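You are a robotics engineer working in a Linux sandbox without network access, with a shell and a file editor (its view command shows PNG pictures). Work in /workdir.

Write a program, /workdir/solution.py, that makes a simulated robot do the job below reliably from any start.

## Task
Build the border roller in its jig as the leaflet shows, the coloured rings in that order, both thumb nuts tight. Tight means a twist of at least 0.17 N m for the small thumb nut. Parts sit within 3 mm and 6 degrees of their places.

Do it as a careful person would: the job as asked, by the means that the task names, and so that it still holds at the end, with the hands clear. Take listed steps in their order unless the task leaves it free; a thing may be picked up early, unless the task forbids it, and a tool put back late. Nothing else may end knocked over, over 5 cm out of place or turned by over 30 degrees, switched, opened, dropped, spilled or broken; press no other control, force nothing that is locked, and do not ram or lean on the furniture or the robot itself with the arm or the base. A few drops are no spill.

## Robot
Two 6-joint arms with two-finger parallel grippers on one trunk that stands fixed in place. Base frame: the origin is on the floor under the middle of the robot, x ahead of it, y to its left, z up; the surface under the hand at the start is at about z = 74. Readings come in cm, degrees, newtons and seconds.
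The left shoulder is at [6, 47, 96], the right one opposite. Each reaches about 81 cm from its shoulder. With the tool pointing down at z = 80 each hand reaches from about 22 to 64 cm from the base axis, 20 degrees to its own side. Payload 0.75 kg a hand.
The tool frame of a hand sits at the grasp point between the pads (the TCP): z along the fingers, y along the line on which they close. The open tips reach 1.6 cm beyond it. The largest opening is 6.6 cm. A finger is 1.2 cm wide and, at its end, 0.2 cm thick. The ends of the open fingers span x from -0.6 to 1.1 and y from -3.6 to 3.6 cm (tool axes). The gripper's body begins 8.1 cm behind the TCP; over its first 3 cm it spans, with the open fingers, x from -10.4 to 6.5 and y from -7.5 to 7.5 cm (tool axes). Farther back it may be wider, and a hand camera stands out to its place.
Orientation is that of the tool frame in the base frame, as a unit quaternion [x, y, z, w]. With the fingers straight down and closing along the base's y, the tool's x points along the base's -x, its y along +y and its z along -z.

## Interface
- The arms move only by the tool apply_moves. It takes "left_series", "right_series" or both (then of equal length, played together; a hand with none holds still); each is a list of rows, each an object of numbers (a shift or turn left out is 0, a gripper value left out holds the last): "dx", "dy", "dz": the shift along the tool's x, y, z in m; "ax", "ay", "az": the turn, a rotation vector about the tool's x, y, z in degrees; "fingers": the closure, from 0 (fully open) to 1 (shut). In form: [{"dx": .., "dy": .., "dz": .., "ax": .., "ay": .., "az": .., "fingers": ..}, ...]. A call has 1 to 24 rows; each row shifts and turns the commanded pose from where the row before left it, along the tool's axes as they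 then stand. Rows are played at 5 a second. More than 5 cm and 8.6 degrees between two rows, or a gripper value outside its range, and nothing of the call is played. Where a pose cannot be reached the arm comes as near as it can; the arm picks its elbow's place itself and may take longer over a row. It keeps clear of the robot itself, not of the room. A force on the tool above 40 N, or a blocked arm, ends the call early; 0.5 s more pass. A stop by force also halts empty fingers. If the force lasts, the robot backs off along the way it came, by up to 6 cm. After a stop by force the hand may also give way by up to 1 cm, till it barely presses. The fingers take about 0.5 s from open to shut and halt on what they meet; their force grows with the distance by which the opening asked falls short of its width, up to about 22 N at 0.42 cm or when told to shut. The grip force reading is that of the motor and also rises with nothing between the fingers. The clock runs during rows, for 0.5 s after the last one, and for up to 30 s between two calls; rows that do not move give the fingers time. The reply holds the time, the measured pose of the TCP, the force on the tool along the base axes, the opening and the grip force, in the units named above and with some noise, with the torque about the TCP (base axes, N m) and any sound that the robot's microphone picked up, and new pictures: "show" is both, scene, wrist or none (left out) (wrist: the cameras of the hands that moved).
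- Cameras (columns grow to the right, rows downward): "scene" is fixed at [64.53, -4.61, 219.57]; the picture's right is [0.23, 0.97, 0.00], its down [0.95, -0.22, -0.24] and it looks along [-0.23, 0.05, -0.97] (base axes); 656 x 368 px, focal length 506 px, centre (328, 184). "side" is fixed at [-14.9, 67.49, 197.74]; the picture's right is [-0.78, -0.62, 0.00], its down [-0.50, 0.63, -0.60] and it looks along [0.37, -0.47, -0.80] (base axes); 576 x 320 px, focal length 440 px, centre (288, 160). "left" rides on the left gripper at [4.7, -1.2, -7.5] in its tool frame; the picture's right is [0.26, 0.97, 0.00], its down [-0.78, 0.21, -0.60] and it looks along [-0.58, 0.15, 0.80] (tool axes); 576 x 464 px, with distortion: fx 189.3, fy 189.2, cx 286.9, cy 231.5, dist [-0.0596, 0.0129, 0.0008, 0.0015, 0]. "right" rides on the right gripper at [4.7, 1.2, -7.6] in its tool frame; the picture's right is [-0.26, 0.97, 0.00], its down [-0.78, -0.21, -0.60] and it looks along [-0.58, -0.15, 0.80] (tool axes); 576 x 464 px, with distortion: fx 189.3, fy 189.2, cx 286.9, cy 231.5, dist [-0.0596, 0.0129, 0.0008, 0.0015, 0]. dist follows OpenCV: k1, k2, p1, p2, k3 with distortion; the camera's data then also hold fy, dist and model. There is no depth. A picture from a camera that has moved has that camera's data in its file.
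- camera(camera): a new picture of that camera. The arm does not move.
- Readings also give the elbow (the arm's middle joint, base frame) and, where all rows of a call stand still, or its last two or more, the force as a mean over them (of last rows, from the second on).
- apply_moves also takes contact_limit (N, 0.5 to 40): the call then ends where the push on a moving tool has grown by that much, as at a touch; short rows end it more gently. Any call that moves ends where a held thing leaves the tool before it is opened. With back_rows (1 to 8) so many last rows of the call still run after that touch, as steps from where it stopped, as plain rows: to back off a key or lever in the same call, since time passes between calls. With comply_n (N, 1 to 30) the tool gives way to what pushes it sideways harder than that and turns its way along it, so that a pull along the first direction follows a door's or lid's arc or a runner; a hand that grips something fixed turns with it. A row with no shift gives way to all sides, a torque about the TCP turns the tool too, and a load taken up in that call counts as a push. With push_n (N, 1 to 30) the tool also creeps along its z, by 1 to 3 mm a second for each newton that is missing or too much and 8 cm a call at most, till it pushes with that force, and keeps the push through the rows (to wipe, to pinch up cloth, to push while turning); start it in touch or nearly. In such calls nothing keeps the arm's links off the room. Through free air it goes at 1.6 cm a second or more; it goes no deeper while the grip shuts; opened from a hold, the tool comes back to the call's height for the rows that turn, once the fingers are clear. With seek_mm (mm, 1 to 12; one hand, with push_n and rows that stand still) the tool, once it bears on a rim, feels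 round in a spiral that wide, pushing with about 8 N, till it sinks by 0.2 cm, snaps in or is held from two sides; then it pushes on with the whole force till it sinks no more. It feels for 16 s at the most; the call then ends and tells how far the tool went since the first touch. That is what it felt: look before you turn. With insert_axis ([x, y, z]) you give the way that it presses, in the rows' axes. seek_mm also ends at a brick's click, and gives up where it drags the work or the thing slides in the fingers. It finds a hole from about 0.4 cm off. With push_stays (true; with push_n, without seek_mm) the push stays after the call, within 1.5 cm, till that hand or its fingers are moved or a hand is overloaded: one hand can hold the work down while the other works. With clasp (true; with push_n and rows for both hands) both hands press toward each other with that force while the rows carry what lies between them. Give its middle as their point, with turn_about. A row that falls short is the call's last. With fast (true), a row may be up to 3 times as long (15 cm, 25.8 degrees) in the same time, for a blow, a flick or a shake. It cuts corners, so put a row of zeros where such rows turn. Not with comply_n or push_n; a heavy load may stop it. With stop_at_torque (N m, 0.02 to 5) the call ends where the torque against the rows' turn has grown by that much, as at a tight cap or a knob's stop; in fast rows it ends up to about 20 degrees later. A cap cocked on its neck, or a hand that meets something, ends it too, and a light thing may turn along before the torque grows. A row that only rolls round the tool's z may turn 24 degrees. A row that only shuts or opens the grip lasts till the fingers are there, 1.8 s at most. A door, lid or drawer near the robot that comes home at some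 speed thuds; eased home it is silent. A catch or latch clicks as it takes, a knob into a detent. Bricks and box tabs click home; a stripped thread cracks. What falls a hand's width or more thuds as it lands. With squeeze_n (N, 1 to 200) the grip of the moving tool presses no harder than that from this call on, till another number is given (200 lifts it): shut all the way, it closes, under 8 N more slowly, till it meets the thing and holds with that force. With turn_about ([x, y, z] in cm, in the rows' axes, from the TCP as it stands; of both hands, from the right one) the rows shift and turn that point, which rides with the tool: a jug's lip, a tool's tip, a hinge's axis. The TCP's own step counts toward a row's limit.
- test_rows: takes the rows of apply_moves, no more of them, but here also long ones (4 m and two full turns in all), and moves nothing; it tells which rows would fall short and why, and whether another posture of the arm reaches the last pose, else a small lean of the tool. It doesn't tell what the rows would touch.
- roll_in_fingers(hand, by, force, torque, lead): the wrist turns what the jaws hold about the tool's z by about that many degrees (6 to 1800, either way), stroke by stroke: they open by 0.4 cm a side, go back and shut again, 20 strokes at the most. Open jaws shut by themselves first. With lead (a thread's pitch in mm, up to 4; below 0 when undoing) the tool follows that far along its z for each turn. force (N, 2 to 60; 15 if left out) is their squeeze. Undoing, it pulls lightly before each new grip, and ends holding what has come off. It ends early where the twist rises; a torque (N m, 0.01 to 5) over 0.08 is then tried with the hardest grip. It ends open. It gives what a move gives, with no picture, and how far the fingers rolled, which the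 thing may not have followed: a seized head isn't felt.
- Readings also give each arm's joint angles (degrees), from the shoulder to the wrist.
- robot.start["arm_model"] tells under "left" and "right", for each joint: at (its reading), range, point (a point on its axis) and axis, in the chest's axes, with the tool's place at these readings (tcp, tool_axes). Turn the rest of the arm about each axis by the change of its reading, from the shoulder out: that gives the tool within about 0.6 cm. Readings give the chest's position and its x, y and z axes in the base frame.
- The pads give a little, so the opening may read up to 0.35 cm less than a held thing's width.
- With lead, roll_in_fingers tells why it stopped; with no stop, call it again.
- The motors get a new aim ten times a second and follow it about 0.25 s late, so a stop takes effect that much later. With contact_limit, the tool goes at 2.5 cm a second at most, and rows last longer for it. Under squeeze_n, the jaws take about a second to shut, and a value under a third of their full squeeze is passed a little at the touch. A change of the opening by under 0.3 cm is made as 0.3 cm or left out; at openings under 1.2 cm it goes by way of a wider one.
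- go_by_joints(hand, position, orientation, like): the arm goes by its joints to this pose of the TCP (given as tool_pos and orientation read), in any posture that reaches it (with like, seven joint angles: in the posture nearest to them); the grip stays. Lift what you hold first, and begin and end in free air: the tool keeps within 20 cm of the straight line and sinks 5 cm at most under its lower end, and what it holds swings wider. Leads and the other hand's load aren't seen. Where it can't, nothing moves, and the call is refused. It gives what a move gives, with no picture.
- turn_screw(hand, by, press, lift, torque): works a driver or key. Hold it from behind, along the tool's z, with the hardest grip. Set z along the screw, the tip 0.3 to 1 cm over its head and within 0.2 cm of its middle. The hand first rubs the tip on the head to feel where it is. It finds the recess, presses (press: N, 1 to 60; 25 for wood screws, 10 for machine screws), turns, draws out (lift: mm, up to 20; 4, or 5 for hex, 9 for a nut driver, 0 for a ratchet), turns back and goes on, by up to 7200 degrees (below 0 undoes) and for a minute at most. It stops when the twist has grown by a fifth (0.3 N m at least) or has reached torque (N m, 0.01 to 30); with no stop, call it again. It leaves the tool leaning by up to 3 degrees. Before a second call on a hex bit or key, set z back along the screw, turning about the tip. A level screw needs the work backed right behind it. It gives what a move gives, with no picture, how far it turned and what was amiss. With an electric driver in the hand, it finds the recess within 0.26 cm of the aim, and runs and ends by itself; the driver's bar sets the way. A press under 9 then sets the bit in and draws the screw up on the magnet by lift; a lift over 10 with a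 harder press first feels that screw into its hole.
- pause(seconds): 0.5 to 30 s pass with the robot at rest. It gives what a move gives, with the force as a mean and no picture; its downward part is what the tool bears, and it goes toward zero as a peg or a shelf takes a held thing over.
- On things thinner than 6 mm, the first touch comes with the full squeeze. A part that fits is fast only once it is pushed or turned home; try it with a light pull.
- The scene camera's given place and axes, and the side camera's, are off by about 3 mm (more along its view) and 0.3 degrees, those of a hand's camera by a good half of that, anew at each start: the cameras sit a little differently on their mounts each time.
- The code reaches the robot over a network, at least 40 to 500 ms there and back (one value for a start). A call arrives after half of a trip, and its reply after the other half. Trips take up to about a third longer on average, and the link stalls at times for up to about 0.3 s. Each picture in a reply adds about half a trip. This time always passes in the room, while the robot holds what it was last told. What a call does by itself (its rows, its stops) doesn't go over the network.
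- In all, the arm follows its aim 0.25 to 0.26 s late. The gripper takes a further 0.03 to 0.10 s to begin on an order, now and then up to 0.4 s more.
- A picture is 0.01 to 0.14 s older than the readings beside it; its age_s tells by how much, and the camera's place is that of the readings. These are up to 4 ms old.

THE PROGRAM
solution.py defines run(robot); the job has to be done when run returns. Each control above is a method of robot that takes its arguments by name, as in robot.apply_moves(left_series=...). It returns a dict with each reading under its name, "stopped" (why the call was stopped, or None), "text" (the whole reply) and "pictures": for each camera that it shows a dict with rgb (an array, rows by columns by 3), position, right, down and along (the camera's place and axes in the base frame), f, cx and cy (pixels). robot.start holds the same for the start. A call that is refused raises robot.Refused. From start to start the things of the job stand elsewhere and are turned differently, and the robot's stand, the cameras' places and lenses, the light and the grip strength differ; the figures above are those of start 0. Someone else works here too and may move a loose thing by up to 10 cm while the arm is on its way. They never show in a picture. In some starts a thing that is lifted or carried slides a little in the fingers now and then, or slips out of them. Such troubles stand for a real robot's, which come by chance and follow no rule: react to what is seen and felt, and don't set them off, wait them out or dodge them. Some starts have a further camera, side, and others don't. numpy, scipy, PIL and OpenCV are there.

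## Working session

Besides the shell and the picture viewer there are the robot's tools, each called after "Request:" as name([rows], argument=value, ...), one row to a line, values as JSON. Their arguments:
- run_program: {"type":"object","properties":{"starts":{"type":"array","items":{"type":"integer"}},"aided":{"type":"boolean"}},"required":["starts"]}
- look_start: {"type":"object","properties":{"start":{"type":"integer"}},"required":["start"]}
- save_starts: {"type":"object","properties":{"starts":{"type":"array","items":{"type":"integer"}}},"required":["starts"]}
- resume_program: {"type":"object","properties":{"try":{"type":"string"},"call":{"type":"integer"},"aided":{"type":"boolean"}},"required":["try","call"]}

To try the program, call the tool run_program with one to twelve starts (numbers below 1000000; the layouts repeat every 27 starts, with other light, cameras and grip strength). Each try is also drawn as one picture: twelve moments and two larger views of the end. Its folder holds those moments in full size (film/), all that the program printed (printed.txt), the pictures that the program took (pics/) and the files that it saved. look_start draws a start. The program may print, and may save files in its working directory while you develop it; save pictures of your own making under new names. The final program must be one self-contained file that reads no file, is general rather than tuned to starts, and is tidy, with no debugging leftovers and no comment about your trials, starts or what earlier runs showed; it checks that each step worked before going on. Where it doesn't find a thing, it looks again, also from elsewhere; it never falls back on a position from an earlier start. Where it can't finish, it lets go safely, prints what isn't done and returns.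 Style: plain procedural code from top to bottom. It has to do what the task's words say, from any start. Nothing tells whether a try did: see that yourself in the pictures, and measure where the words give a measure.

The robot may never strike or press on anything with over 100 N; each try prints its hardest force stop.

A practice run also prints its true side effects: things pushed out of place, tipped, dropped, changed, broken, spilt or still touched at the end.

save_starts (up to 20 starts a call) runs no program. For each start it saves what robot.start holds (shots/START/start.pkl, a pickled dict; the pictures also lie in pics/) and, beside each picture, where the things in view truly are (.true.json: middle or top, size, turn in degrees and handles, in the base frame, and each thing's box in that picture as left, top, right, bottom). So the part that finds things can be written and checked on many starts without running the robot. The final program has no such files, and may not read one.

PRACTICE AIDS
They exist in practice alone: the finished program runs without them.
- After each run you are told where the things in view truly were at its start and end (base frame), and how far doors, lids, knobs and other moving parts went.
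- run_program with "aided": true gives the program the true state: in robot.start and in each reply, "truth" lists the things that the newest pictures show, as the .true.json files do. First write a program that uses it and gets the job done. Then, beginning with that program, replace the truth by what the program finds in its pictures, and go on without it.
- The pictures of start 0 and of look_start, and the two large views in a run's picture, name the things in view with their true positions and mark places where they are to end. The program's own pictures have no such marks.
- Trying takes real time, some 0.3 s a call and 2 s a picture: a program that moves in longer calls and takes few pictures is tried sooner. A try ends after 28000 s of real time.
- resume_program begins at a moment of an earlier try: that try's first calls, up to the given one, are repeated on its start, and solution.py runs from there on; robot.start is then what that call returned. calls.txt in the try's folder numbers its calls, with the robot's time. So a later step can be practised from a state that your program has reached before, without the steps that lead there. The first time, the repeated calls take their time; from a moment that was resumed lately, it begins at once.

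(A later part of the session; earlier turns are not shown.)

```bash
cd /workdir; cat src/h_handle.py
```

```text
# ---------------------------------------------------------------- choosing how to take a part

TIP_HEIGHT = {'core': 4.0, 'nut': 0.45, 'green ring': 0.3, 'side plate': 0.1}
DRAG_DEPTH = 0.4


def grasp(kind, heading, lean):
    """The tool's pose in a part's axes, with the pads on its middle and the tips just above its foot."""
    R = leaning(heading, lean)
    pad = np.array([0.3 + np.clip(0.05 + 0.012 * lean, -0.35, 0.35), 0, 1.6])
    lowest = min((R @ ([x, 0, 1.6] - pad))[2] for x in (-0.2, 0.8))
    return pose(R, (TIP_HEIGHT.get(kind, 0.15) - lowest) * EZ - R @ pad)


def wide(kind):
    return min(KINDS[kind]['width'] + (0.9 if kind == 'nut' else 1.4), FULL_OPENING)


def ease(hand, T):
    """From 1 for an easy posture down to 0 at a joint's limit, the full stretch, a straight wrist or the trunk."""
    q = joints_for(hand, T)
    if q is None:
        return -1.0
    high = JOINT_HIGH - np.maximum(q, q + bending(hand, q, S[hand]['errors']))
    spare = [(q[2] - 26) / 14, (q[4] - 10) / 14, (140 - abs(q[3])) / 70, (165 - abs(q[5])) / 40,
             high[1] / 5, high[2] / 12, high[4] / 12, trunk_room(hand, q) / 1.2]
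    return min(*spare, 1.0) - (abs(q[3]) + abs(q[5])) / 900


def rate(hand, T, rise, pieces, points):
    """How easy and how clear a pose and the way straight up from it are."""
    merit = ease(hand, T)
    if merit <= 0 or height_over_board(pieces, T) < 0:
        return -1.0
    merit = min(merit, ease(hand, shifted(T, rise * EZ)))
    return min([merit] + [clearance(pieces, shifted(T, h * EZ), points) / 0.7 for h in np.linspace(0, rise, 3) if merit > 0])


def top_grasps(kind, leans):
    """Grasps on a part that stands on its foot, each with its flaw."""
    headings = {'core': [(90 * k + d, abs(d) / 50) for k in range(4) for d in (-18, -9, 0, 9, 18)],
                'side plate': [(90, 0), (270, 0)]}.get(kind, [(heading, 0) for heading in range(0, 360, 4 if kind == 'nut' else 6)])
    return [(shifted(grasp(kind, heading, lean), higher * EZ), askew + higher / 2 + max(lean - 30, 0) / 100)
            for lean in leans for heading, askew in headings for higher in ((0, 0.3) if kind == 'nut' else (0,))]


def can_stand(G):
    """Whether a part that is held by a grasp can be stood on the board."""
    return G[2, 2] < -0.3 and height_over_board(HAND_BODY, S['board'] @ G) > 0


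def side_grasps(kind, T):
    """Grasps on a fallen part, each with its flaw; the best let it be stood on its foot again."""
    down = np.degrees(np.arctan2(-T[2, 1], -T[2, 0]))
    down -= wrap(down, 90) * (kind == 'core')
    options = [shifted(grasp(kind, down + 180 * (way < 0), way * lean), 0.45 * rot(EZ, down) @ EX)
               for way in (1, -1) for lean in range(30, 136, 3)]
    return [(G, abs(G[2, 2] + 0.7) / 2 if can_stand(G) else 0.7) for G in options]


def head_grasps():
    """Grasps on a nut that stands on its head, each with its flaw; they slant so that it can be laid on its side."""
    return [(TURN_OVER @ shifted(G, 0.12 * EZ), flaw) for G, flaw in top_grasps('nut', (48, 54))]


def misses_near(T):
    """How often the fingers have missed a part at about this pose of the tool."""
    return sum(np.linalg.norm(between(T, missed) * [25, 25, 25, 1, 1, 1]) < 30 for missed in S['misses'])


def grasps(hand, part, leans, points):
    """The grasps that a hand can use on a part, each with its merit."""
    kind, pieces = part['kind'], hand_pieces(wide(part['kind']))
    sunk = resting(kind, part['T'][:2, 3], 0)[2, 3] - part['T'][2, 3]
    T = shifted(part['T'], np.clip(sunk, 0, 0.5) * (part['T'][2, 2] > 0.995) * EZ)
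    options = head_grasps() if on_head(T) else side_grasps(kind, T) if fallen(T) else top_grasps(kind, leans)
    rated = [(rate(hand, T @ G, 5, pieces, points) * (1 - flaw) * 0.4 ** misses_near(T @ G), G) for G, flaw in options]
    return [(merit, G) for merit, G in rated if merit > 0]


def release_level(kind, G):
    """How low in the frame a part is carried: to its seat, or till the hand's body nears the top of the axle."""
    return max(THREAD_TOP - G[2, 3] + 7.0 / G[2, 2], next_seat(kind)[2, 3] + 0.15)


def best_turn(hand, part, G):
    """Merit and pose of the best way in which a part, held by a grasp, can be let down to its seat."""
    kind, seat = part['kind'], next_seat(part['kind'])
    pieces, points = hand_pieces(KINDS[kind]['width'] + 0.8), obstacles(part)
    low = max(release_level(kind, G), seat[2, 3] + 0.5)
    turns = np.arange(0, 360, free_turn(kind)) if free_turn(kind) else np.arange(-90, 91, 10) - heading_of(G)
    options = [S['frame'] @ seat @ pose(rot(EZ, turn)) for turn in turns]
    rated = [(rate(hand, shifted(T, (low - seat[2, 3]) * EZ) @ G, THREAD_TOP + 0.8 - low, pieces, points), T) for T in options]
    return max(rated, key=lambda o: o[0])


def plan_fitting(parts):
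    """The best part, hand and grasp to bring one of some like parts straight to its seat, with its merit."""
    best = (0.0, None, None, None)
    for part in (p for p in parts if not fallen(p['T'])):
        for hand in SIDE:
            options = grasps(hand, part, (30, 40, 50) if part['kind'] in ('side plate', 'nut') else (30, 38), obstacles(part))
            for merit, G in sorted(options, key=lambda o: -o[0]):
                if merit > best[0]:
                    merit = min(merit, best_turn(hand, part, G)[0] * (G[2, 2] / -0.87))
                    best = max(best, (merit, part, hand, G), key=lambda b: b[0])
    return best


def plan_moving(part, points):
    """The best hand and grasp just to pick a part up, with its merit."""
    leans = range(10, 61, 5) if part['kind'] == 'nut' else range(10, 51, 10)
    options = [(merit, hand, G) for hand in SIDE for merit, G in grasps(hand, part, leans, points)]
    return max(options, key=lambda o: o[0], default=(0.0, None, None))


def on_its_side(kind, G):
    """The pose, from a spot of the board, in which a part lies on its side with a grasp coming from above."""
    T = shifted(lying(kind, S['board'][:2, 3], 0, FALLEN_TILTS.get(kind, (90,))[-1]), -S['board'][:3, 3])
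    return T @ pose(rot(EZ, -heading_of(G) + 180 * (G[2, 0] > 0)))


def handiness(hand, kind, T, points):
    """How well a hand can take a part that lies at a pose, when it comes about straight from its shoulder."""
    pieces, facing = hand_pieces(wide(kind)), azimuth(hand, T[:3, 3])
    if fallen(T):
        return max(rate(hand, T @ G, 5, pieces, points) * (1 - flaw) for G, flaw in side_grasps(kind, T) if can_stand(G))
    if kind == 'side plate':
        return max(rate(hand, T @ grasp(kind, heading, 40), 5, pieces, points) for heading in (90, 270))
    return np.median([rate(hand, shifted(grasp(kind, facing + d, 30), T[:3, 3]), 5, pieces, points) for d in (-30, 0, 30)])


def free_spot(hand, part, G):
    """A pose on the board, upright if the grasp allows, where this hand can put a part and the one nearest to its seat take it."""
    kind, points = part['kind'], np.r_[obstacles(part), roller_points()]
    taker = min(SIDE, key=lambda h: np.linalg.norm((S['frame'] @ next_seat(kind))[:3, 3] - shoulder(h)))
    pieces, best = hand_pieces(wide(kind)), (-1.0, None)
    rest = np.eye(4) if can_stand(G) or kind == 'side plate' else on_its_side(kind, G)
    size = 3.8 if kind == 'side plate' or kind == 'core' and fallen(rest) else KINDS[kind]['radius']
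    for spot in lattice(S['board'], BOARD_HALF - 4, 2.0).reshape(-1, 3):
        gap = np.linalg.norm(points[:, :2] - spot[:2], axis=1).min() - size
        bound = min(gap / 2.5, 1.0) - np.linalg.norm(spot - S['frame'][:3, 3]) / 100
        for d in sorted(range(-60, 61, 20) if G[2, 2] < -0.7 and G[2, 0] < 0 else range(-160, 161, 20), key=abs):
            T = pose(rot(EZ, azimuth(hand, spot) + d - heading_of(rest @ G)), spot) @ rest
            merit = min(bound, rate(hand, T @ G, 5, pieces, points)) if bound > max(best[0], 0) else -1
            if merit > max(best[0], 0):
                best = max(best, (min(merit, max(handiness(taker, kind, T, points), merit / 10)), T), key=lambda b: b[0])
    if best[1] is None:
        raise Trouble('no free spot for the ' + kind)
    return best[1]


def roller_points():
    """Points on the roller as it will stand when it is built."""
    return apply(S['frame'], np.concatenate([outline([cylinder(2.65, (z, z + 1))], np.zeros(3), 0.6)[0] for z in range(2, 10, 2)]))


def plan_drag(part):
    """Hand, tool pose and shift by which the shut fingertips, set in a part's hole, draw it to where it can be taken."""
    kind, points, pieces = part['kind'], obstacles(part), hand_pieces(0)
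    info, place = KINDS[kind], part['T'][:3, 3]
    low, built = points[points[:, 2] < place[2] + info['height'] + 0.3, :2], np.r_[points, roller_points()]
    ways = []
    for way in (length * rot(EZ, turn) @ EX for turn in range(0, 360, 15) for length in (2, 4, 6.5, 9, 12)):
        path = place[:2] + np.linspace(0.2, 1, 8)[:, None] * way[:2]
        free = np.linalg.norm(low - path[:, None], axis=2).min() > info['radius'] + 0.3
        if free and all((overhang(xy) < -0.5) == (overhang(place[:2]) < 0) for xy in path):
            poses = [(hand, shifted(grasp(kind, azimuth(hand, place + way) + d, lean), place + way))
                     for hand in SIDE for d in range(-45, 46, 15) for lean in (30, 45)]
            gain = max(rate(hand, T, 5, hand_pieces(wide(kind)), built) for hand, T in poses)
            ways.append((gain - np.linalg.norm(way) / 40, way))
    starts, tips = [], corners((-0.1, 0.7), (0,), (1.6,))
    for hand in SIDE:
        for R in (leaning(azimuth(hand, place) + d, lean) @ rot(EZ, roll)
                  for d in range(-40, 41, 5) for lean in range(24, 57, 4) for roll in range(-120, 121, 10)):
            T = pose(R, place + (info['height'] - DRAG_DEPTH) * EZ - min(tips @ R.T, key=lambda tip: tip[2]))
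            starts.append((rate(hand, T, 4, pieces, points) * (0.5 - 0.6 * R[2, 2]), hand, T))
    best = (0.0, None, None, None)
    for merit, hand, T in sorted(starts, key=lambda s: -s[0])[:30]:
        for gain, way in sorted(ways, key=lambda w: -w[0]):
            if min(merit, gain) > best[0]:
                along = [rate(hand, shifted(T, share * way), 3, pieces, points) for share in (0.25, 0.5, 0.75, 1)]
                best = max(best, (min(merit, gain, *along), hand, T, way), key=lambda b: b[0])
    return best


# ---------------------------------------------------------------- taking and putting down

def lose(part):
    """Strikes a part off the list, so that it is searched for from where it was last."""
    S.update(parts=[p for p in S['parts'] if p is not part], lost_at=part['T'][:3, 3])


def fit_near(part, view):
    """Pose and match of a loose part at or near its last place, on its foot, fallen over or on its head."""
    kind, others, xy = part['kind'], bodies(part), middle_of(part['kind'], part['T'])[:2]
    best = fit_loose([view], kind, xy, others, 0.8)
    if best[1] < 0.55:
        spots = [spot for spot, _ in colour_spots([view], kind) if 0.5 < np.linalg.norm(spot - xy) < 4]
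        best = max([best] + [fit_loose([view], kind, spot, others, 0.8) for spot in spots], key=lambda f: f[1])
    best, aslant = right_way_round(view, kind, *best, others), bool(abs(part['T'][2, 2]) < 0.95)
    if kind != 'side plate' and (aslant or best[1] < 0.5):
        T, match = right_way_round(view, kind, *fit_fallen([view], kind, xy, others, [part['T']] * aslant), others)
        gain = match * brass_weight(view, kind, T) - best[1] * brass_weight(view, kind, best[0])
        best = (T, match) if (gain > 0.03 if aslant else gain > 0.12 and match > 0.42) else best
    return best


def see_again(part, view):
    """Measures a loose part anew where it was last seen."""
    kind, before = part['kind'], part['T']
    T, match = find_on_axle(part, view) if over_seat(part) else fit_near(part, view)
    if match < 0.26:
        lose(part)
        raise Trouble('the %s is not where it was' % kind)
    part['T'] = like_before(T, before, KINDS[kind]['period'])
    change = between(before, part['T'])
    if np.linalg.norm(change[:2]) > 1.2 or np.linalg.norm(change[3:]) > 15:
        raise Trouble('the %s has moved' % kind)
    return match


def let_go(hand):
    """Opens the fingers a little; the part that they held counts as loose where it is."""
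    arm = S[hand]
    part, arm['part'] = arm['part'], None
    if part:
        part.update(state='loose', T=tool_pose(hand) @ arm['grip'])
    set_fingers(hand, min(max(arm['width'], 2.0) + 1.1, FULL_OPENING))
    arm['touching'] = False


def take(hand, part, G):
    """Grips a part and lifts it a little."""
    kind, arm = part['kind'], S[hand]
    use(hand)
    see_again(part, travel(hand, shifted(part['T'] @ G, (5.5 if kind == 'core' else 4.5) * EZ), wide(kind), show=True))
    take_aim(hand)
    hover = 0.9 + (KINDS[kind]['width'] / 2 + 0.45 if fallen(part['T']) else KINDS[kind]['height'])
    view = glide(hand, shifted(part['T'] @ G, hover * EZ), show=True)
    if on_head(part['T']) or not fallen(part['T']):
        see_again(part, view)
    goal = part['T'] @ G
    if rate(hand, goal, hover, hand_pieces(wide(kind)), obstacles(part)) <= 0:
        raise Trouble('the fingers have no room round the ' + kind)
    settle(hand, shifted(goal, hover * EZ), 0.25, 2)
    glide(hand, shifted(goal, 0.25 * EZ), 0.5)
    if (tool_pose(hand) - goal)[2, 3] < 0.65:
        settle(hand, goal, 0.1)
    grip = inv(tool_pose(hand)) @ part['T']
    if np.linalg.norm((tool_pose(hand) - goal)[:3, 3]) < 0.35:
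        set_fingers(hand, 0)
    if not holds(hand, kind):
        S['misses'].append(goal)
        let_go(hand)
        lift(hand, 4)
        if not over_seat(part):
            lose(part)
        raise Trouble('the fingers missed the ' + kind)
    grip[1, 3] = 0
    if kind in ('core', 'side plate'):
        grip = grip @ pose(rot(EZ, wrap(heading_of(inv(grip)), 90)))
    arm.update(part=part, grip=grip)
    part['state'] = 'held'
    see_held(hand, lift(hand, 3, show=True))


def put_down(hand, T):
    """Sets the held part down on the board, lets go and looks where it lies."""
    arm = S[hand]
    part = arm['part']
    see_held(hand, travel(hand, shifted(T, 2.5 * EZ) @ inv(arm['grip']), show=True))
    goal = T @ inv(arm['grip'])
    glide(hand, shifted(goal, 0.3 * EZ), 0.6)
    arm['touching'] = True
    settle(hand, goal, 0.12, 2)
    let_go(hand)
    see_again(part, lift(hand, 5, show=True))


def drag(part, hand, T, way):
    """Draws a part along the board with the shut fingertips in its hole."""
    arm, reach = S[hand], shifted(T, -part['T'][:3, 3])

    def over(height):
        return shifted(reach, part['T'][:3, 3] + height * EZ)
    use(hand)
    see_again(part, travel(hand, over(3.5), 0, show=True))
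    take_aim(hand)
    see_again(part, glide(hand, over(1.5), show=True))
    settle(hand, over(DRAG_DEPTH + 0.35), 0.1)
    start, deeper, arm['touching'] = over(0), 0.1, True
    part['T'] = shifted(part['T'], way)
    for share in np.r_[0, 0, np.linspace(0, 1, int(np.linalg.norm(way)) + 1)[1:] ** 1.5]:
        glide(hand, shifted(start, share * way - deeper * EZ), 0.5)
        deeper = np.clip(deeper + 0.7 * (tool_pose(hand) - start)[2, 3], -0.1, 0.45)
    view = lift(hand, 3.5, show=True)
    arm['touching'] = False
    see_again(part, view)


def relocate(part):
    """Takes a part to a free spot or, where no hand can grip it, draws it out of its corner."""
    kind = part['kind']
    merit, hand, G = plan_moving(part, obstacles(part))
    if merit < 0.3 and kind not in ('core', 'side plate', 'nut') and not over_seat(part):
        better, *how = plan_drag(part)
        if better > merit:
            drag(part, *how)
            return
    if hand is None:
        lose(part)
        raise Trouble('the %s is out of reach' % kind)
    spot = free_spot(hand, part, G)
    take(hand, part, G)
    put_down(hand, spot)
    part['relaid'] = True


def hemmed_in():
    """The loose parts that lie so close behind the jig that no hand could take them once the roller stands."""
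    near = [p for p in loose() if np.linalg.norm((p['T'] - S['frame'])[:2, 3]) < 20 and not over_seat(p)]
    return [p for p in near if plan_moving(p, np.r_[obstacles(p), roller_points()])[0] < 0.45]


def fetch(kind):
    """Gets a part of a kind into a hand that can bring it to its seat, by way of a free spot if need be."""
    for _ in range(3):
        parts = on_axle(kind) or loose(kind)
        merit, part, hand, G = plan_fitting(parts)
        if part and (merit > 0.55 or part.pop('relaid', False) or over_seat(part)):
            take(hand, part, G)
            return hand
        relocate(max(parts, key=lambda p: plan_moving(p, obstacles(p))[0]))
    raise Trouble('no hand can bring the %s to its place' % kind)
```

```bash
cd /workdir; cat src/j_nuts.py src/k_main.py src/i_stack.py
```

```text
# ---------------------------------------------------------------- tightening the nuts

NUT_LEAN = 38
TIGHT_TWIST = 0.17
HARD_TWIST = 0.28


def nut_grasp(nut, heading, above=0.0):
    """The tool's pose round a nut at a heading, some way above where it grips."""
    x, y, z = nut['seat'][:3, 3]
    return shifted(grasp('nut', heading, NUT_LEAN), apply(S['frame'], [x, y, max(z, NUT_TIGHT) - 0.05 + above]))


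def stroke_ends(hand, nut):
    """The headings between which a hand can swing round a nut, clockwise from the first to the second."""
    pieces, points, middle, ends = hand_pieces(wide('nut')), obstacles(nut), azimuth(hand, nut['T'][:3, 3]), []
    for way in (1, -1):
        turn = 0
        while turn < 60 and rate(hand, nut_grasp(nut, middle + way * (turn + 5)), 2.5, pieces, points) > 0.2:
            turn += 5
        ends.append(middle + way * turn)
    return ends


def swing(hand, nut, start, end, show=False):
    """Swings the tool round a nut from one heading to another; it sinks a little as it goes clockwise."""
    headings, middle = start + (end - start) * eased(int(abs(end - start) / 6) + 1), azimuth(hand, nut['T'][:3, 3])
    path = [joints_for(hand, nut_grasp(nut, heading, (heading - middle - 60) / 1500)) for heading in headings]
    return follow(hand, path, show=show)


def feel_twists(hand, nut, first, last, idle=0.0):
    """Makes a stroke in steps that ends early on a tight nut; gives the twists beyond the idle one and the heading reached."""
    stops, twists = np.linspace(first, last, int((first - last) / 9) + 2), []
    for start, end in zip(stops, stops[1:]):
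        swing(hand, nut, start, end)
        twists.append(S[hand]['twist'] - idle)
        if twists[-1] > HARD_TWIST or any(twist > TIGHT_TWIST for twist in twists[:-4]):
            break
    return np.array(twists), end


def see_nut(nut, view):
    """Measures the work, and how far a nut is still above the side plate."""
    see_work(view['hand'], view)
    start = S['frame'] @ pose(p=[*nut['seat'][:2, 3], (NUT_TIGHT + NUT_LOOSE) / 2])
    T, match = fit_upright(view, nut, [start], shifts(0, 1, np.arange(-0.5, 0.51, 0.04)))
    if match < 0.25:
        raise Trouble('a nut is not to be seen on its thread')
    nut['seat'][2, 3] = apply(inv(S['frame']), T[:3, 3])[2]
    return nut['seat'][2, 3] - NUT_TIGHT


def tighten(nut):
    """Turns a nut down stroke by stroke, till it is seen on the plate and has stood two hard twists or four tight ones."""
    hand = max(SIDE, key=lambda h: np.subtract(*stroke_ends(h, nut)))
    arm, (first, last) = S[hand], stroke_ends(hand, nut)
    if first - last < 35:
        raise Trouble('no hand can turn a nut')
    use(hand)
    gap = see_nut(nut, travel(hand, nut_grasp(nut, first, 3.0), wide('nut'), show=True))
    take_aim(hand)
    glide(hand, nut_grasp(nut, first), 0.6)
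    twists, end = feel_twists(hand, nut, first, last)
    idle, turned, firm = np.percentile(twists, 75), 0, 0
    for stroke in range(int(3600 / (first - last))):
        view = swing(hand, nut, end, first, show=stroke % 3 == 0 or gap < 0.15)
        gap = see_nut(nut, view) if view else gap
        if gap < 0.15 and firm >= 4:
            nut['tight'] = True
            lift(hand, 3.5)
            return
        if turned > 1100:
            break
        settle(hand, nut_grasp(nut, first), 0.18, 2)
        arm['touching'] = True
        set_fingers(hand, 0)
        if not holds(hand, 'nut'):
            raise Trouble('the fingers missed a nut')
        if gap < 0.15:
            twists, end = feel_twists(hand, nut, first, last, idle)
            turned += first - end
            firm += sum(twists.max() > twist for twist in (TIGHT_TWIST, HARD_TWIST))
        else:
            swing(hand, nut, first, last)
            end = last
        let_go(hand)
    raise Trouble('a nut does not get tight')


# ---------------------------------------------------------------- the job

def free_hands():
    """Empties the hands after a setback: what they hold is set down, and what has slipped out is looked for."""
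    for hand in SIDE:
        arm = S[hand]
        part, arm['touching'] = arm['part'], False
        if part and holds(hand, part['kind']):
            put_down(hand, free_spot(hand, part, inv(arm['grip'])))
        elif part or arm['shut']:
            let_go(hand)
            if part and not over_seat(part):
                lose(part)


def still_to_do():
    nuts = sum(nut.get('tight', False) for nut in fitted('nut'))
    return ['fit the ' + kind for kind in ORDER[len(fitted()):]] + ['tighten a nut'] * (2 - nuts)


def fit_next(kind):
    """Fits a part of a kind; one that is found nowhere on the table is looked for on the axle."""
    if missing(kind):
        S['parts'].append({'kind': kind, 'T': S['frame'] @ next_seat(kind), 'state': 'loose'})
    unchecked = [part for part in on_axle(kind) if not part.pop('stuck', False)]
    if unchecked:
        check_seat(unchecked[0])
    else:
        put_on(fetch(kind))


def next_step(setbacks):
    """Puts right what a setback has left, and then clears the ground behind the jig, tightens a nut or fits the next part."""
    free_hands()
    if S['astray']:
        find_board_again()
    if S['lost_at'] is not None or any(map(missing, ORDER[len(fitted()):][:1])):
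        place, S['lost_at'] = S['lost_at'], None
        search(S['board'][:3, 3] if place is None else place)
    awkward = hemmed_in() if len(fitted()) == 2 and setbacks < 6 else []
    slack = [nut for nut in fitted('nut') if not nut.get('tight')]
    if awkward:
        relocate(awkward[0])
    elif slack:
        tighten(slack[0])
    else:
        fit_next(ORDER[len(fitted())])


def withdraw(hand):
    """Opens a hand that is still over the work and parks it."""
    if not parked(hand):
        let_go(hand)
        lift(hand, 3)
        park(hand)


def succeeds(step, *arguments):
    """Takes a step and tells whether it went well; a fit or a plan that has no answer counts as a setback too."""
    try:
        step(*arguments)
    except (Trouble, ValueError) as trouble:
        print('Setback:', trouble)
        return False
    return True


def work():
    """Goes on step by step till the job is done or ten setbacks have come in a row."""
    setbacks = 0
    for _ in range(80):
        if not still_to_do() or setbacks > 9:
            break
        setbacks = 0 if succeeds(next_step, setbacks) else setbacks + 1
    succeeds(free_hands)
    for hand in SIDE:
        succeeds(withdraw, hand)


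def run(robot):
    """Surveys the table, builds the roller and says what, if anything, is left undone."""
    S.clear()
    S.update(robot=robot, parts=[], misses=[], lost_at=None, astray=False, chance=np.random.default_rng(0))
    for hand in SIDE:
        S[hand] = {'errors': np.zeros(len(ERROR_SPREAD)), 'learnt': np.zeros((2, 6)),
                   'part': None, 'touching': False, 'shut': False}
    note(robot.start)
    if succeeds(survey):
        work()
    print('Not done: %s.' % ', '.join(still_to_do()) if still_to_do() else 'The roller is built and both nuts are tight.')


# ---------------------------------------------------------------- putting parts on the axle

def held_pose(hand):
    return tool_pose(hand) @ S[hand]['grip']


def level_of(hand):
    """The height of the held part's foot in the jig."""
    return apply(inv(S['jig']), held_pose(hand)[:3, 3])[2]


def target(hand, level):
    """The pose of the held part when it is right over its seat at a height in the frame."""
    kind = S[hand]['part']['kind']
    seat = next_seat(kind)
    seat[2, 3] = level
    return like_before(S['frame'] @ seat, S[hand]['chosen'], free_turn(kind))


def steer(hand, poses, pace, show=False):
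    """Takes the held part through some poses in one call."""
    tools = [tool_pose(hand)] + [T @ inv(S[hand]['grip']) for T in poses]
    return follow(hand, [q for A, B in zip(tools, tools[1:]) for q in line(hand, A, B, pace)], show=show)


def align(hand, T, within, degrees, tries):
    """Brings the held part to a pose by the readings."""
    for _ in range(tries):
        miss = between(held_pose(hand), T)
        if abs(miss[5]) > degrees or np.linalg.norm(miss[3:5]) > 1.2 or np.linalg.norm(miss[:3]) > 0.6:
            steer(hand, [T], 0.7)
        elif np.linalg.norm(miss[:2]) > within or abs(miss[2]) > 0.1:
            follow(hand, [trim(hand, miss[:3], 0.8)])
        else:
            break


def dip(hand, depth):
    """Lowers the tool by the shoulder joint alone, which keeps it closest to a straight way."""
    q = S[hand]['q']
    turn = np.degrees(depth / levers(hand, q)[2]) * np.eye(6)[1]
    follow(hand, [q + turn * share for share in (0.35, 0.7, 1.0)])


def peck(hand, edge, aside):
    """Lowers the held part lightly on the edge that it has to pass."""
    easy = edge > catch_levels(S[hand]['part']['kind'])[-1]
    align(hand, nudged(target(hand, edge + 0.25), aside), 0.08 if easy else 0.04, 1.0, 6)
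    S[hand]['touching'] = True
    dip(hand, level_of(hand) - edge + 0.45)
    if 0.1 < edge - level_of(hand) < 0.5:
        dip(hand, 0.35)


def tipped(T, low, degrees, along, height):
    """A pose tipped down toward a level direction, and shifted along it and upward."""
    return nudged(T, np.r_[along * low + height * EZ, degrees * np.cross(EZ, low)])


def low_corner(hand, goal, tilt):
    """The direction of the corner that the hand can tip the held ring toward, if any; away from the frame's post is best."""
    arm = S[hand]
    pieces, points = hand_pieces(arm['width']), obstacles(arm['part'])
    ways = sorted((goal[:3, :3] @ rot(EZ, turn) @ EX for turn in range(45, 360, 90)), key=lambda way: -way @ S['frame'][:3, 1])
    rated = [(min(rate(hand, tipped(goal, way, tilt, 0, 0.2) @ inv(arm['grip']), 1, pieces, points), 0.2), way) for way in ways]
    merit, low = max(rated, key=lambda o: o[0])
    return low if merit > 0 else None


def hook(hand, edge, aside, tilt):
    """Tips the held ring, dips its low corner past the core's, draws the two corners together and rights it."""
    goal, gap, over, hover = nudged(target(hand, edge), aside), 0.04 + 0.011 * tilt, 0.03 + 0.007 * tilt, 0.018 * tilt - 0.1
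    low = low_corner(hand, goal, tilt)
    if low is None:
        peck(hand, edge, aside)
        return
    align(hand, tipped(goal, low, tilt, gap, hover + 0.45), 0.08, 1.5, 4)
    S[hand]['touching'] = True
    for stage in ([(tilt, gap, hover)], [(tilt, -over, hover)], [(7, -over, -0.1)], [(0, -over / 2, -0.4), (0, 0, -0.65)]):
        steer(hand, [tipped(goal, low, *step) for step in stage], 0.2)
    if 0.1 < edge - level_of(hand) < 0.5:
        take_aim(hand)
        dip(hand, 0.5)


def seek(hand, edge, aside):
    """Lets the robot feel round on the edge that the held part has to pass."""
    arm = S[hand]
    align(hand, nudged(target(hand, edge + 0.4), aside), 0.08, 1.0, 4)
    below = joints_for(hand, shifted(tool_pose(hand), -2 * EZ))
    arm['touching'] = True
    send(hand, [arm['aim']] * 3, push_n=2, seek_mm=3, insert_axis=unit((inv(fk(hand, arm['q'])) @ fk(hand, below))[:3, 3]).tolist())


def is_past(hand, edge):
    """Whether the held part is past an edge and upright, first by the readings and then by a picture."""
    if edge - level_of(hand) < 0.42:
        return False
    see_held(hand, look(hand), bodies())
    return edge - level_of(hand) > 0.25 and held_pose(hand)[2, 2] > np.cos(np.radians(8))


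def pass_edge(hand, edge):
    """Tries in turn, measuring anew each time, till the held part has passed an edge."""
    arm = S[hand]
    kind = arm['part']['kind']
    for attempt in range(12):
        ahead, left = S['chance'].normal(size=2) * min(attempt / 4, 1) * [0.06, 0.04]
        aside = np.r_[rot(EZ, heading_of(tool_pose(hand))) @ [ahead + 0.05 * (not keyed(kind)), left, 0], 0, 0, 0]
        if attempt in ((7, 11) if keyed(kind) else (3, 7, 11)):
            seek(hand, edge, aside)
        elif keyed(kind):
            hook(hand, edge, aside, 22 if attempt % 2 else 10)
        else:
            peck(hand, edge, aside)
        if is_past(hand, edge):
            return
        lift(hand, edge + 0.4 - level_of(hand), 0.3)
        arm['touching'] = False
        see_work(hand, steer(hand, [target(hand, edge + 0.5 if edge == SHOULDER else THREAD_TOP + 0.8)], 0.7, show=True))
    raise Trouble('the %s does not go on' % kind)


def seat_views(kind):
    """Pictures of the next seat from several sides, taken one by one as they are asked for."""
    seat = S['frame'] @ pose(p=[*next_seat(kind)[:2, 3], THREAD_TOP + 1.5])
    for hand in sorted(SIDE, key=lambda h: np.linalg.norm(seat[:3, 3] - shoulder(h))):
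        for turn in (-25, 25):
            T = shifted(grasp('bush', azimuth(hand, seat[:3, 3]) + turn, 35), seat[:3, 3])
            if ease(hand, T) > 0.1:
                use(hand)
                yield travel(hand, T, FULL_OPENING, show=True)


def check_seat(part, first_views=()):
    """Looks whether a part has got down to its seat, from further sides if in doubt; if not, it stays a loose part."""
    kind, seat = part['kind'], next_seat(part['kind'])
    part['T'] = like_before(S['frame'] @ seat, part['T'], free_turn(kind))
    found = []
    for view in chain(first_views, seat_views(kind)):
        see_work(view['hand'], view)
        T, match = find_on_axle(part, view)
        at, colour = inv(S['frame']) @ T, colour_match(view, kind, T, bodies(part)) * (kind != 'bush')
        found.append((max(0.7 * match, np.sqrt(match * colour)) * (at[2, 3] > seat[2, 3] - 0.5), at))
        if found[-1][0] > 0.38 and at[2, 3] < seat[2, 3] + 0.35:
            break
    surety, at = max(found, key=lambda f: f[0], default=(0.0, seat))
    part['T'] = S['frame'] @ at
    if surety < 0.33:
        lose(part)
        raise Trouble('the %s is not on the frame' % kind)
    if at[2, 3] > seat[2, 3] + 0.35:
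        part['stuck'] = True
        raise Trouble('the %s is not down on its seat' % kind)
    part.update(state='fitted', seat=seat if keyed(kind) else like_before(seat, at, free_turn(kind)))
    move_frame(S['frame'])


def put_on(hand):
    """Threads the held part on, lets it down as far as the hand can follow and lets go."""
    arm = S[hand]
    part = arm['part']
    kind = part['kind']
    merit, arm['chosen'] = best_turn(hand, part, inv(arm['grip']))
    if merit <= 0:
        raise Trouble('the %s sits badly in the fingers' % kind)
    see_work(hand, travel(hand, target(hand, THREAD_TOP + 1.0) @ inv(arm['grip']), show=True))
    for edge in catch_levels(kind):
        pass_edge(hand, edge)
    depth = level_of(hand) - release_level(kind, inv(arm['grip']))
    if depth > 0.1:
        glide(hand, shifted(tool_pose(hand), -depth * S['frame'][:3, 2]), 0.5)
    rise = THREAD_TOP + 1.2 - level_of(hand)
    let_go(hand)
    check_seat(part, [lift(hand, max(rise, 1.0), show=True)])
```

```bash
cd /workdir; sed -n 48,112p src/c_see.py; cat src/d_arm.py
```

```text
BASE = 0.58
SHOULDER = 10.8
THREAD_TOP = 13.1
STUD = (0, -4.75)
FRAME = [box((-1.49, 1.49), (-5.99, -3.52), (0, SHOULDER)), box((-1.49, 1.49), (-3.52, 1.5), (0, BASE)),
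         cylinder(0.495, (BASE, SHOULDER)), cylinder(0.28, (SHOULDER, THREAD_TOP)), cylinder(0.28, (SHOULDER, THREAD_TOP), STUD)]
HANDLE = [box((-x, x), (-17, -6), (5.9 - z, 5.9 + z)) for x, z in ((1.15, 0.5), (0.5, 1.15))]


def resting(kind, xy, yaw, tipped=False):
    """Pose of a part that lies at a place: on the board, on the table, or tipped over the board's edge."""
    local = apply(inv(S['board']), [xy[0], xy[1], 0])[:2]
    k = int(np.argmax(np.abs(local) - BOARD_HALF))
    beyond, radius = abs(local[k]) - BOARD_HALF[k], KINDS[kind]['radius']
    R, z = rot(EZ, yaw), S['board'][2, 3] - BOARD_THICK * (beyond > 0)
    if tipped:
        slope = min(BOARD_THICK / (radius + max(beyond, 0.15)), 0.8)
        R = rot(np.cross(EZ, S['board'][:3, k] * np.sign(local[k])), np.degrees(np.arcsin(slope))) @ R
        z = S['board'][2, 3] - BOARD_THICK + radius * slope
    return pose(R, (xy[0], xy[1], z))


def overhang(xy):
    return np.max(np.abs(apply(inv(S['board']), [xy[0], xy[1], 0])[:2]) - BOARD_HALF)


def heights_over_board(points):
    """How far points are above the board or, beside it, above the table."""
    local = apply(inv(S['board']), points)
    return local[:, 2] + BOARD_THICK * (np.abs(local[:, :2]) > BOARD_HALF + 0.1).any(1)


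def fitted(kind=None):
    return [p for p in S['parts'] if p['state'] == 'fitted' and kind in (None, p['kind'])]


def loose(kind=None):
    return [p for p in S['parts'] if p['state'] == 'loose' and kind in (None, p['kind'])]


def unclaimed(T):
    return all(np.linalg.norm(p['T'][:2, 3] - T[:2, 3]) > 2 for p in loose())


def bodies(but=None):
    """Shapes and poses of everything on the board that may hide or hinder."""
    return ([(JIG, S['jig']), (FRAME + HANDLE, S['frame'])]
            + [(KINDS[p['kind']]['shapes'], p['T']) for p in loose() + fitted() if p is not but])


# ---------------------------------------------------------------- fitting shapes to pictures

def nudged(T, step):
    return pose(rot(step[3:], 1) @ T[:3, :3], T[:3, 3] + step[:3])


def between(A, B):
    return np.r_[B[:3, 3] - A[:3, 3], rotvec(B[:3, :3] @ A[:3, :3].T)]


def slopes(view, points, uv, normals, centre):
    """Pixels by which edge points move along their normals as their body shifts and turns about a centre."""
    slope = np.stack([((project(view, points + 0.01 * e) - uv) * normals).sum(1) / 0.01 for e in np.eye(3)], 1)
    return np.c_[slope, np.radians(np.cross(points - centre, slope))]



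# ---------------------------------------------------------------- the arms' errors

# Joint offsets (6), bending of shoulder, elbow and wrist (3), shift and turn of the arm's stand (6) and of its camera (6).
ERROR_SPREAD = np.array([2.5] * 6 + [0.3] * 3 + [1.0, 1.0, 0.6, 0.4, 0.4, 0.6] + [0.15] * 3 + [0.25] * 3)
FINGER_PROFILE = [(-0.3, 1.75, 0.4), (1.0, 1.75, 0.4), (3.2, -5.2, 2.5), (3.2, -8, 2.5), (-1.3, -8, 2.5), (-1.3, -5.8, 2.5)]
FINGER = np.array([(x, y, z) for x, z, thick in FINGER_PROFILE for y in (-0.1, thick)])
# The rail of the fingers, the camera, the motor, the wrist, and the box on the hand's back.
HAND_BODY = [ConvexHull(corners(*ranges)) for ranges in [
    ((-2.3, 2.3), (-7.6, 7.6), (-10.6, -7.9)), ((2.3, 6.7), (-2.6, 2.6), (-10, -7.5)), ((-4, 3.2), (-2.2, 2.2), (-14, -9)),
    ((-3.8, 3.8), (-3.8, 3.8), (-23, -13.5)), ((-12.6, -4), (-3.6, 3.6), (-15.2, -10.2))]]
HAND_CORNERS = np.concatenate([piece.points for piece in HAND_BODY])
TRUNK_EDGE = np.array([10.0, 81.3])


def levers(hand, q):
    """How far elbow, wrist and tool stand out from the shoulder."""
    elbow, wrist, T = links(hand, q)
    out = unit((wrist - shoulder(hand)) * [1, 1, 0])
    return (np.array([elbow, wrist, T[:3, 3]]) - shoulder(hand)) @ out


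def bending(hand, q, errors):
    elbow, wrist, tool = levers(hand, q)
    bends = errors[6:9] * [wrist - 45, wrist - elbow - 25, tool - wrist] / 10
    return errors[:6] + np.array([0, bends[0], bends[1], 0, bends[2], 0])


def stand(hand, errors):
    R = rot(errors[12:15], 1)
    return pose(R, shoulder(hand) + errors[9:12] - R @ shoulder(hand))


def tool_pose(hand, q=None, errors=None):
    """Where the tool truly is at the joint readings q."""
    q = S[hand]['q'] if q is None else q
    errors = S[hand]['errors'] if errors is None else errors
    return stand(hand, errors) @ fk(hand, q + bending(hand, q, errors))


def trunk_room(hand, q):
    """How much farther a hand keeps from the trunk's upper front edge than the robot insists on."""
    beyond = apply(fk(hand, q), HAND_CORNERS)[:, [0, 2]] - TRUNK_EDGE
    return np.linalg.norm(np.maximum(beyond, 0), axis=1).min() - 8.0


def joints_for(hand, T):
    """Joint readings at which the tool truly has a pose, or None out of reach."""
    errors = S[hand]['errors']
    true = ik(hand, inv(stand(hand, errors)) @ T)
    if true is None:
        return None
    q = true - bending(hand, true - errors[:6], errors)
    q = true - bending(hand, q, errors)
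    return q if np.all(q > JOINT_LOW) and np.all(np.maximum(q, true) < JOINT_HIGH) and trunk_room(hand, q) > 0 else None


def eye_pose(view, errors):
    return tool_pose(view['hand'], view['q'], errors) @ nudged(view['mount'], errors[15:])


def hand_view(hand, reply):
    """The picture of a hand's camera in a reply, with the camera's true pose and the fingers that stand in its view."""
    picture, q = reply['pictures'][hand], read_joints(hand, reply)
    view = make_view(picture, None)
    view.update(hand=hand, q=q, mount=inv(fk(hand, q)) @ camera_pose(picture), width=reply[hand + '_width'])
    view['T'] = eye_pose(view, S[hand]['errors'])
    back = inv(view['T']) @ tool_pose(hand, q)
    view['fingers'] = [ConvexHull(apply(back, (FINGER + [0, view['width'] / 2, 0]) * [1, s, 1])).equations for s in (1, -1)]
    return view


def rim_misfits(view, reach):
    """Offsets of the board's outline, found from afar as the step from wood to something else."""
    loop = BOARD_HALF * [[1, 1], [-1, 1], [-1, -1], [1, -1], [1, 1]]
    flat = np.concatenate([np.linspace(a, b, int(np.linalg.norm(b - a)))[1:-1] for a, b in zip(loop, loop[1:])])
    outward = np.c_[np.sign(flat) * (np.abs(flat) >= BOARD_HALF), np.zeros(len(flat))]
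    points = apply(S['board'], np.c_[flat, np.zeros(len(flat))])
    seen = sample(view, points[None])[1][0] & (np.linalg.norm(points - view['T'][:3, 3], axis=1) < 60)
    if seen.sum() < 4:
        return np.zeros((0, 6)), np.zeros(0), np.zeros(0)
    points, outward = points[seen], outward[seen] @ S['board'][:3, :3].T
    uv = project(view, points)
    normals = unit(project(view, points + 0.01 * np.cross(EZ, outward)) - uv)[:, ::-1] * [1, -1]
    normals *= np.sign(((project(view, points + 0.01 * outward) - uv) * normals).sum(1))[:, None]
    offsets = np.arange(-reach - 5, reach + 6)
    at = (uv[:, None] + offsets[None, :, None] * normals[:, None]).astype(np.float32)
    colour = np.log(cv2.remap(view['img'], at[..., 0], at[..., 1], cv2.INTER_LINEAR) + 3) - wood_colour(view)
    wood = likeness(colour, (-1.2, 0.5, 0, 0, 0.12))
    other = (1 - wood) * (colour[..., 1] > -1.3)
    step = np.stack([wood[:, k - 5:k].mean(1) * other[:, k + 1:k + 6].mean(1) for k in range(5, len(offsets) - 5)], 1)
    return slopes(view, points, uv, normals, S['board'][:3, 3]), offsets[5 + np.argmax(step, 1)], step.max(1) ** 2


def calibrate(hand, views, things, reaches):
    """Fits the arm's errors, and the poses of things (shapes, pose, spread), to its camera's pictures."""
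    count = len(ERROR_SPREAD)
    poses = [T for _, T, _ in things]
    spread = np.concatenate([ERROR_SPREAD] + [s for _, _, s in things] + [[0.05] * 3 + [0.12] * 3] * len(views))
    slack = np.zeros((len(views), 6))
    match = 0.0
    for reach in reaches:
        errors, rows = S[hand]['errors'], []
        for k, view in enumerate(views):
            eye = eye_pose(view, errors)
            view['T'] = nudged(eye, slack[k])
            lever = np.stack([between(eye, eye_pose(view, errors + 0.01 * e)) / 0.01 for e in np.eye(count)], 1)
            others = [(shapes, T) for (shapes, _, _), T in zip(things, poses)] + [(HANDLE, S['frame'])]
            seen = [(None, S['board'], rim_misfits(view, reach))] if not things else [
                (i, T, edge_misfits(view, things[i][0], T, others, reach)) for i, T in enumerate(poses)
                if np.linalg.norm(T[:3, 3] - eye[:3, 3]) < 45 or things[i][0] is BOARD]
            for i, T, (J, offset, weight) in seen:
                by_eye = -np.c_[J[:, :3], J[:, 3:] + np.radians(np.cross(T[:3, 3] - eye[:3, 3], J[:, :3]))]
                row = np.zeros((len(J), len(spread)))
                row[:, :count] = by_eye @ lever
                row[:, count + 6 * (len(things) + k):][:, :6] = by_eye
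                if i is not None:
                    row[:, count + 6 * i:][:, :6] = J
                rows.append((row, offset, weight))
        J, offset, weight = map(np.concatenate, zip(*rows))
        gone = np.concatenate([errors] + [between(first, T) for (_, first, _), T in zip(things, poses)] + list(slack))
        step = robust_step(J, offset, weight / max(1, reach / 3) ** 2, gone, spread, reach)
        S[hand]['errors'] = errors + step[:count]
        poses = [nudged(T, s) for T, s in zip(poses, step[count:].reshape(-1, 6))]
        slack += step[count:].reshape(-1, 6)[len(things):]
        match = (weight * (np.abs(offset - J @ step) < 0.4 * reach)).sum() / (weight.sum() + 10)
    for k, view in enumerate(views):
        view['T'] = nudged(eye_pose(view, S[hand]['errors']), slack[k])
    return poses, match
```

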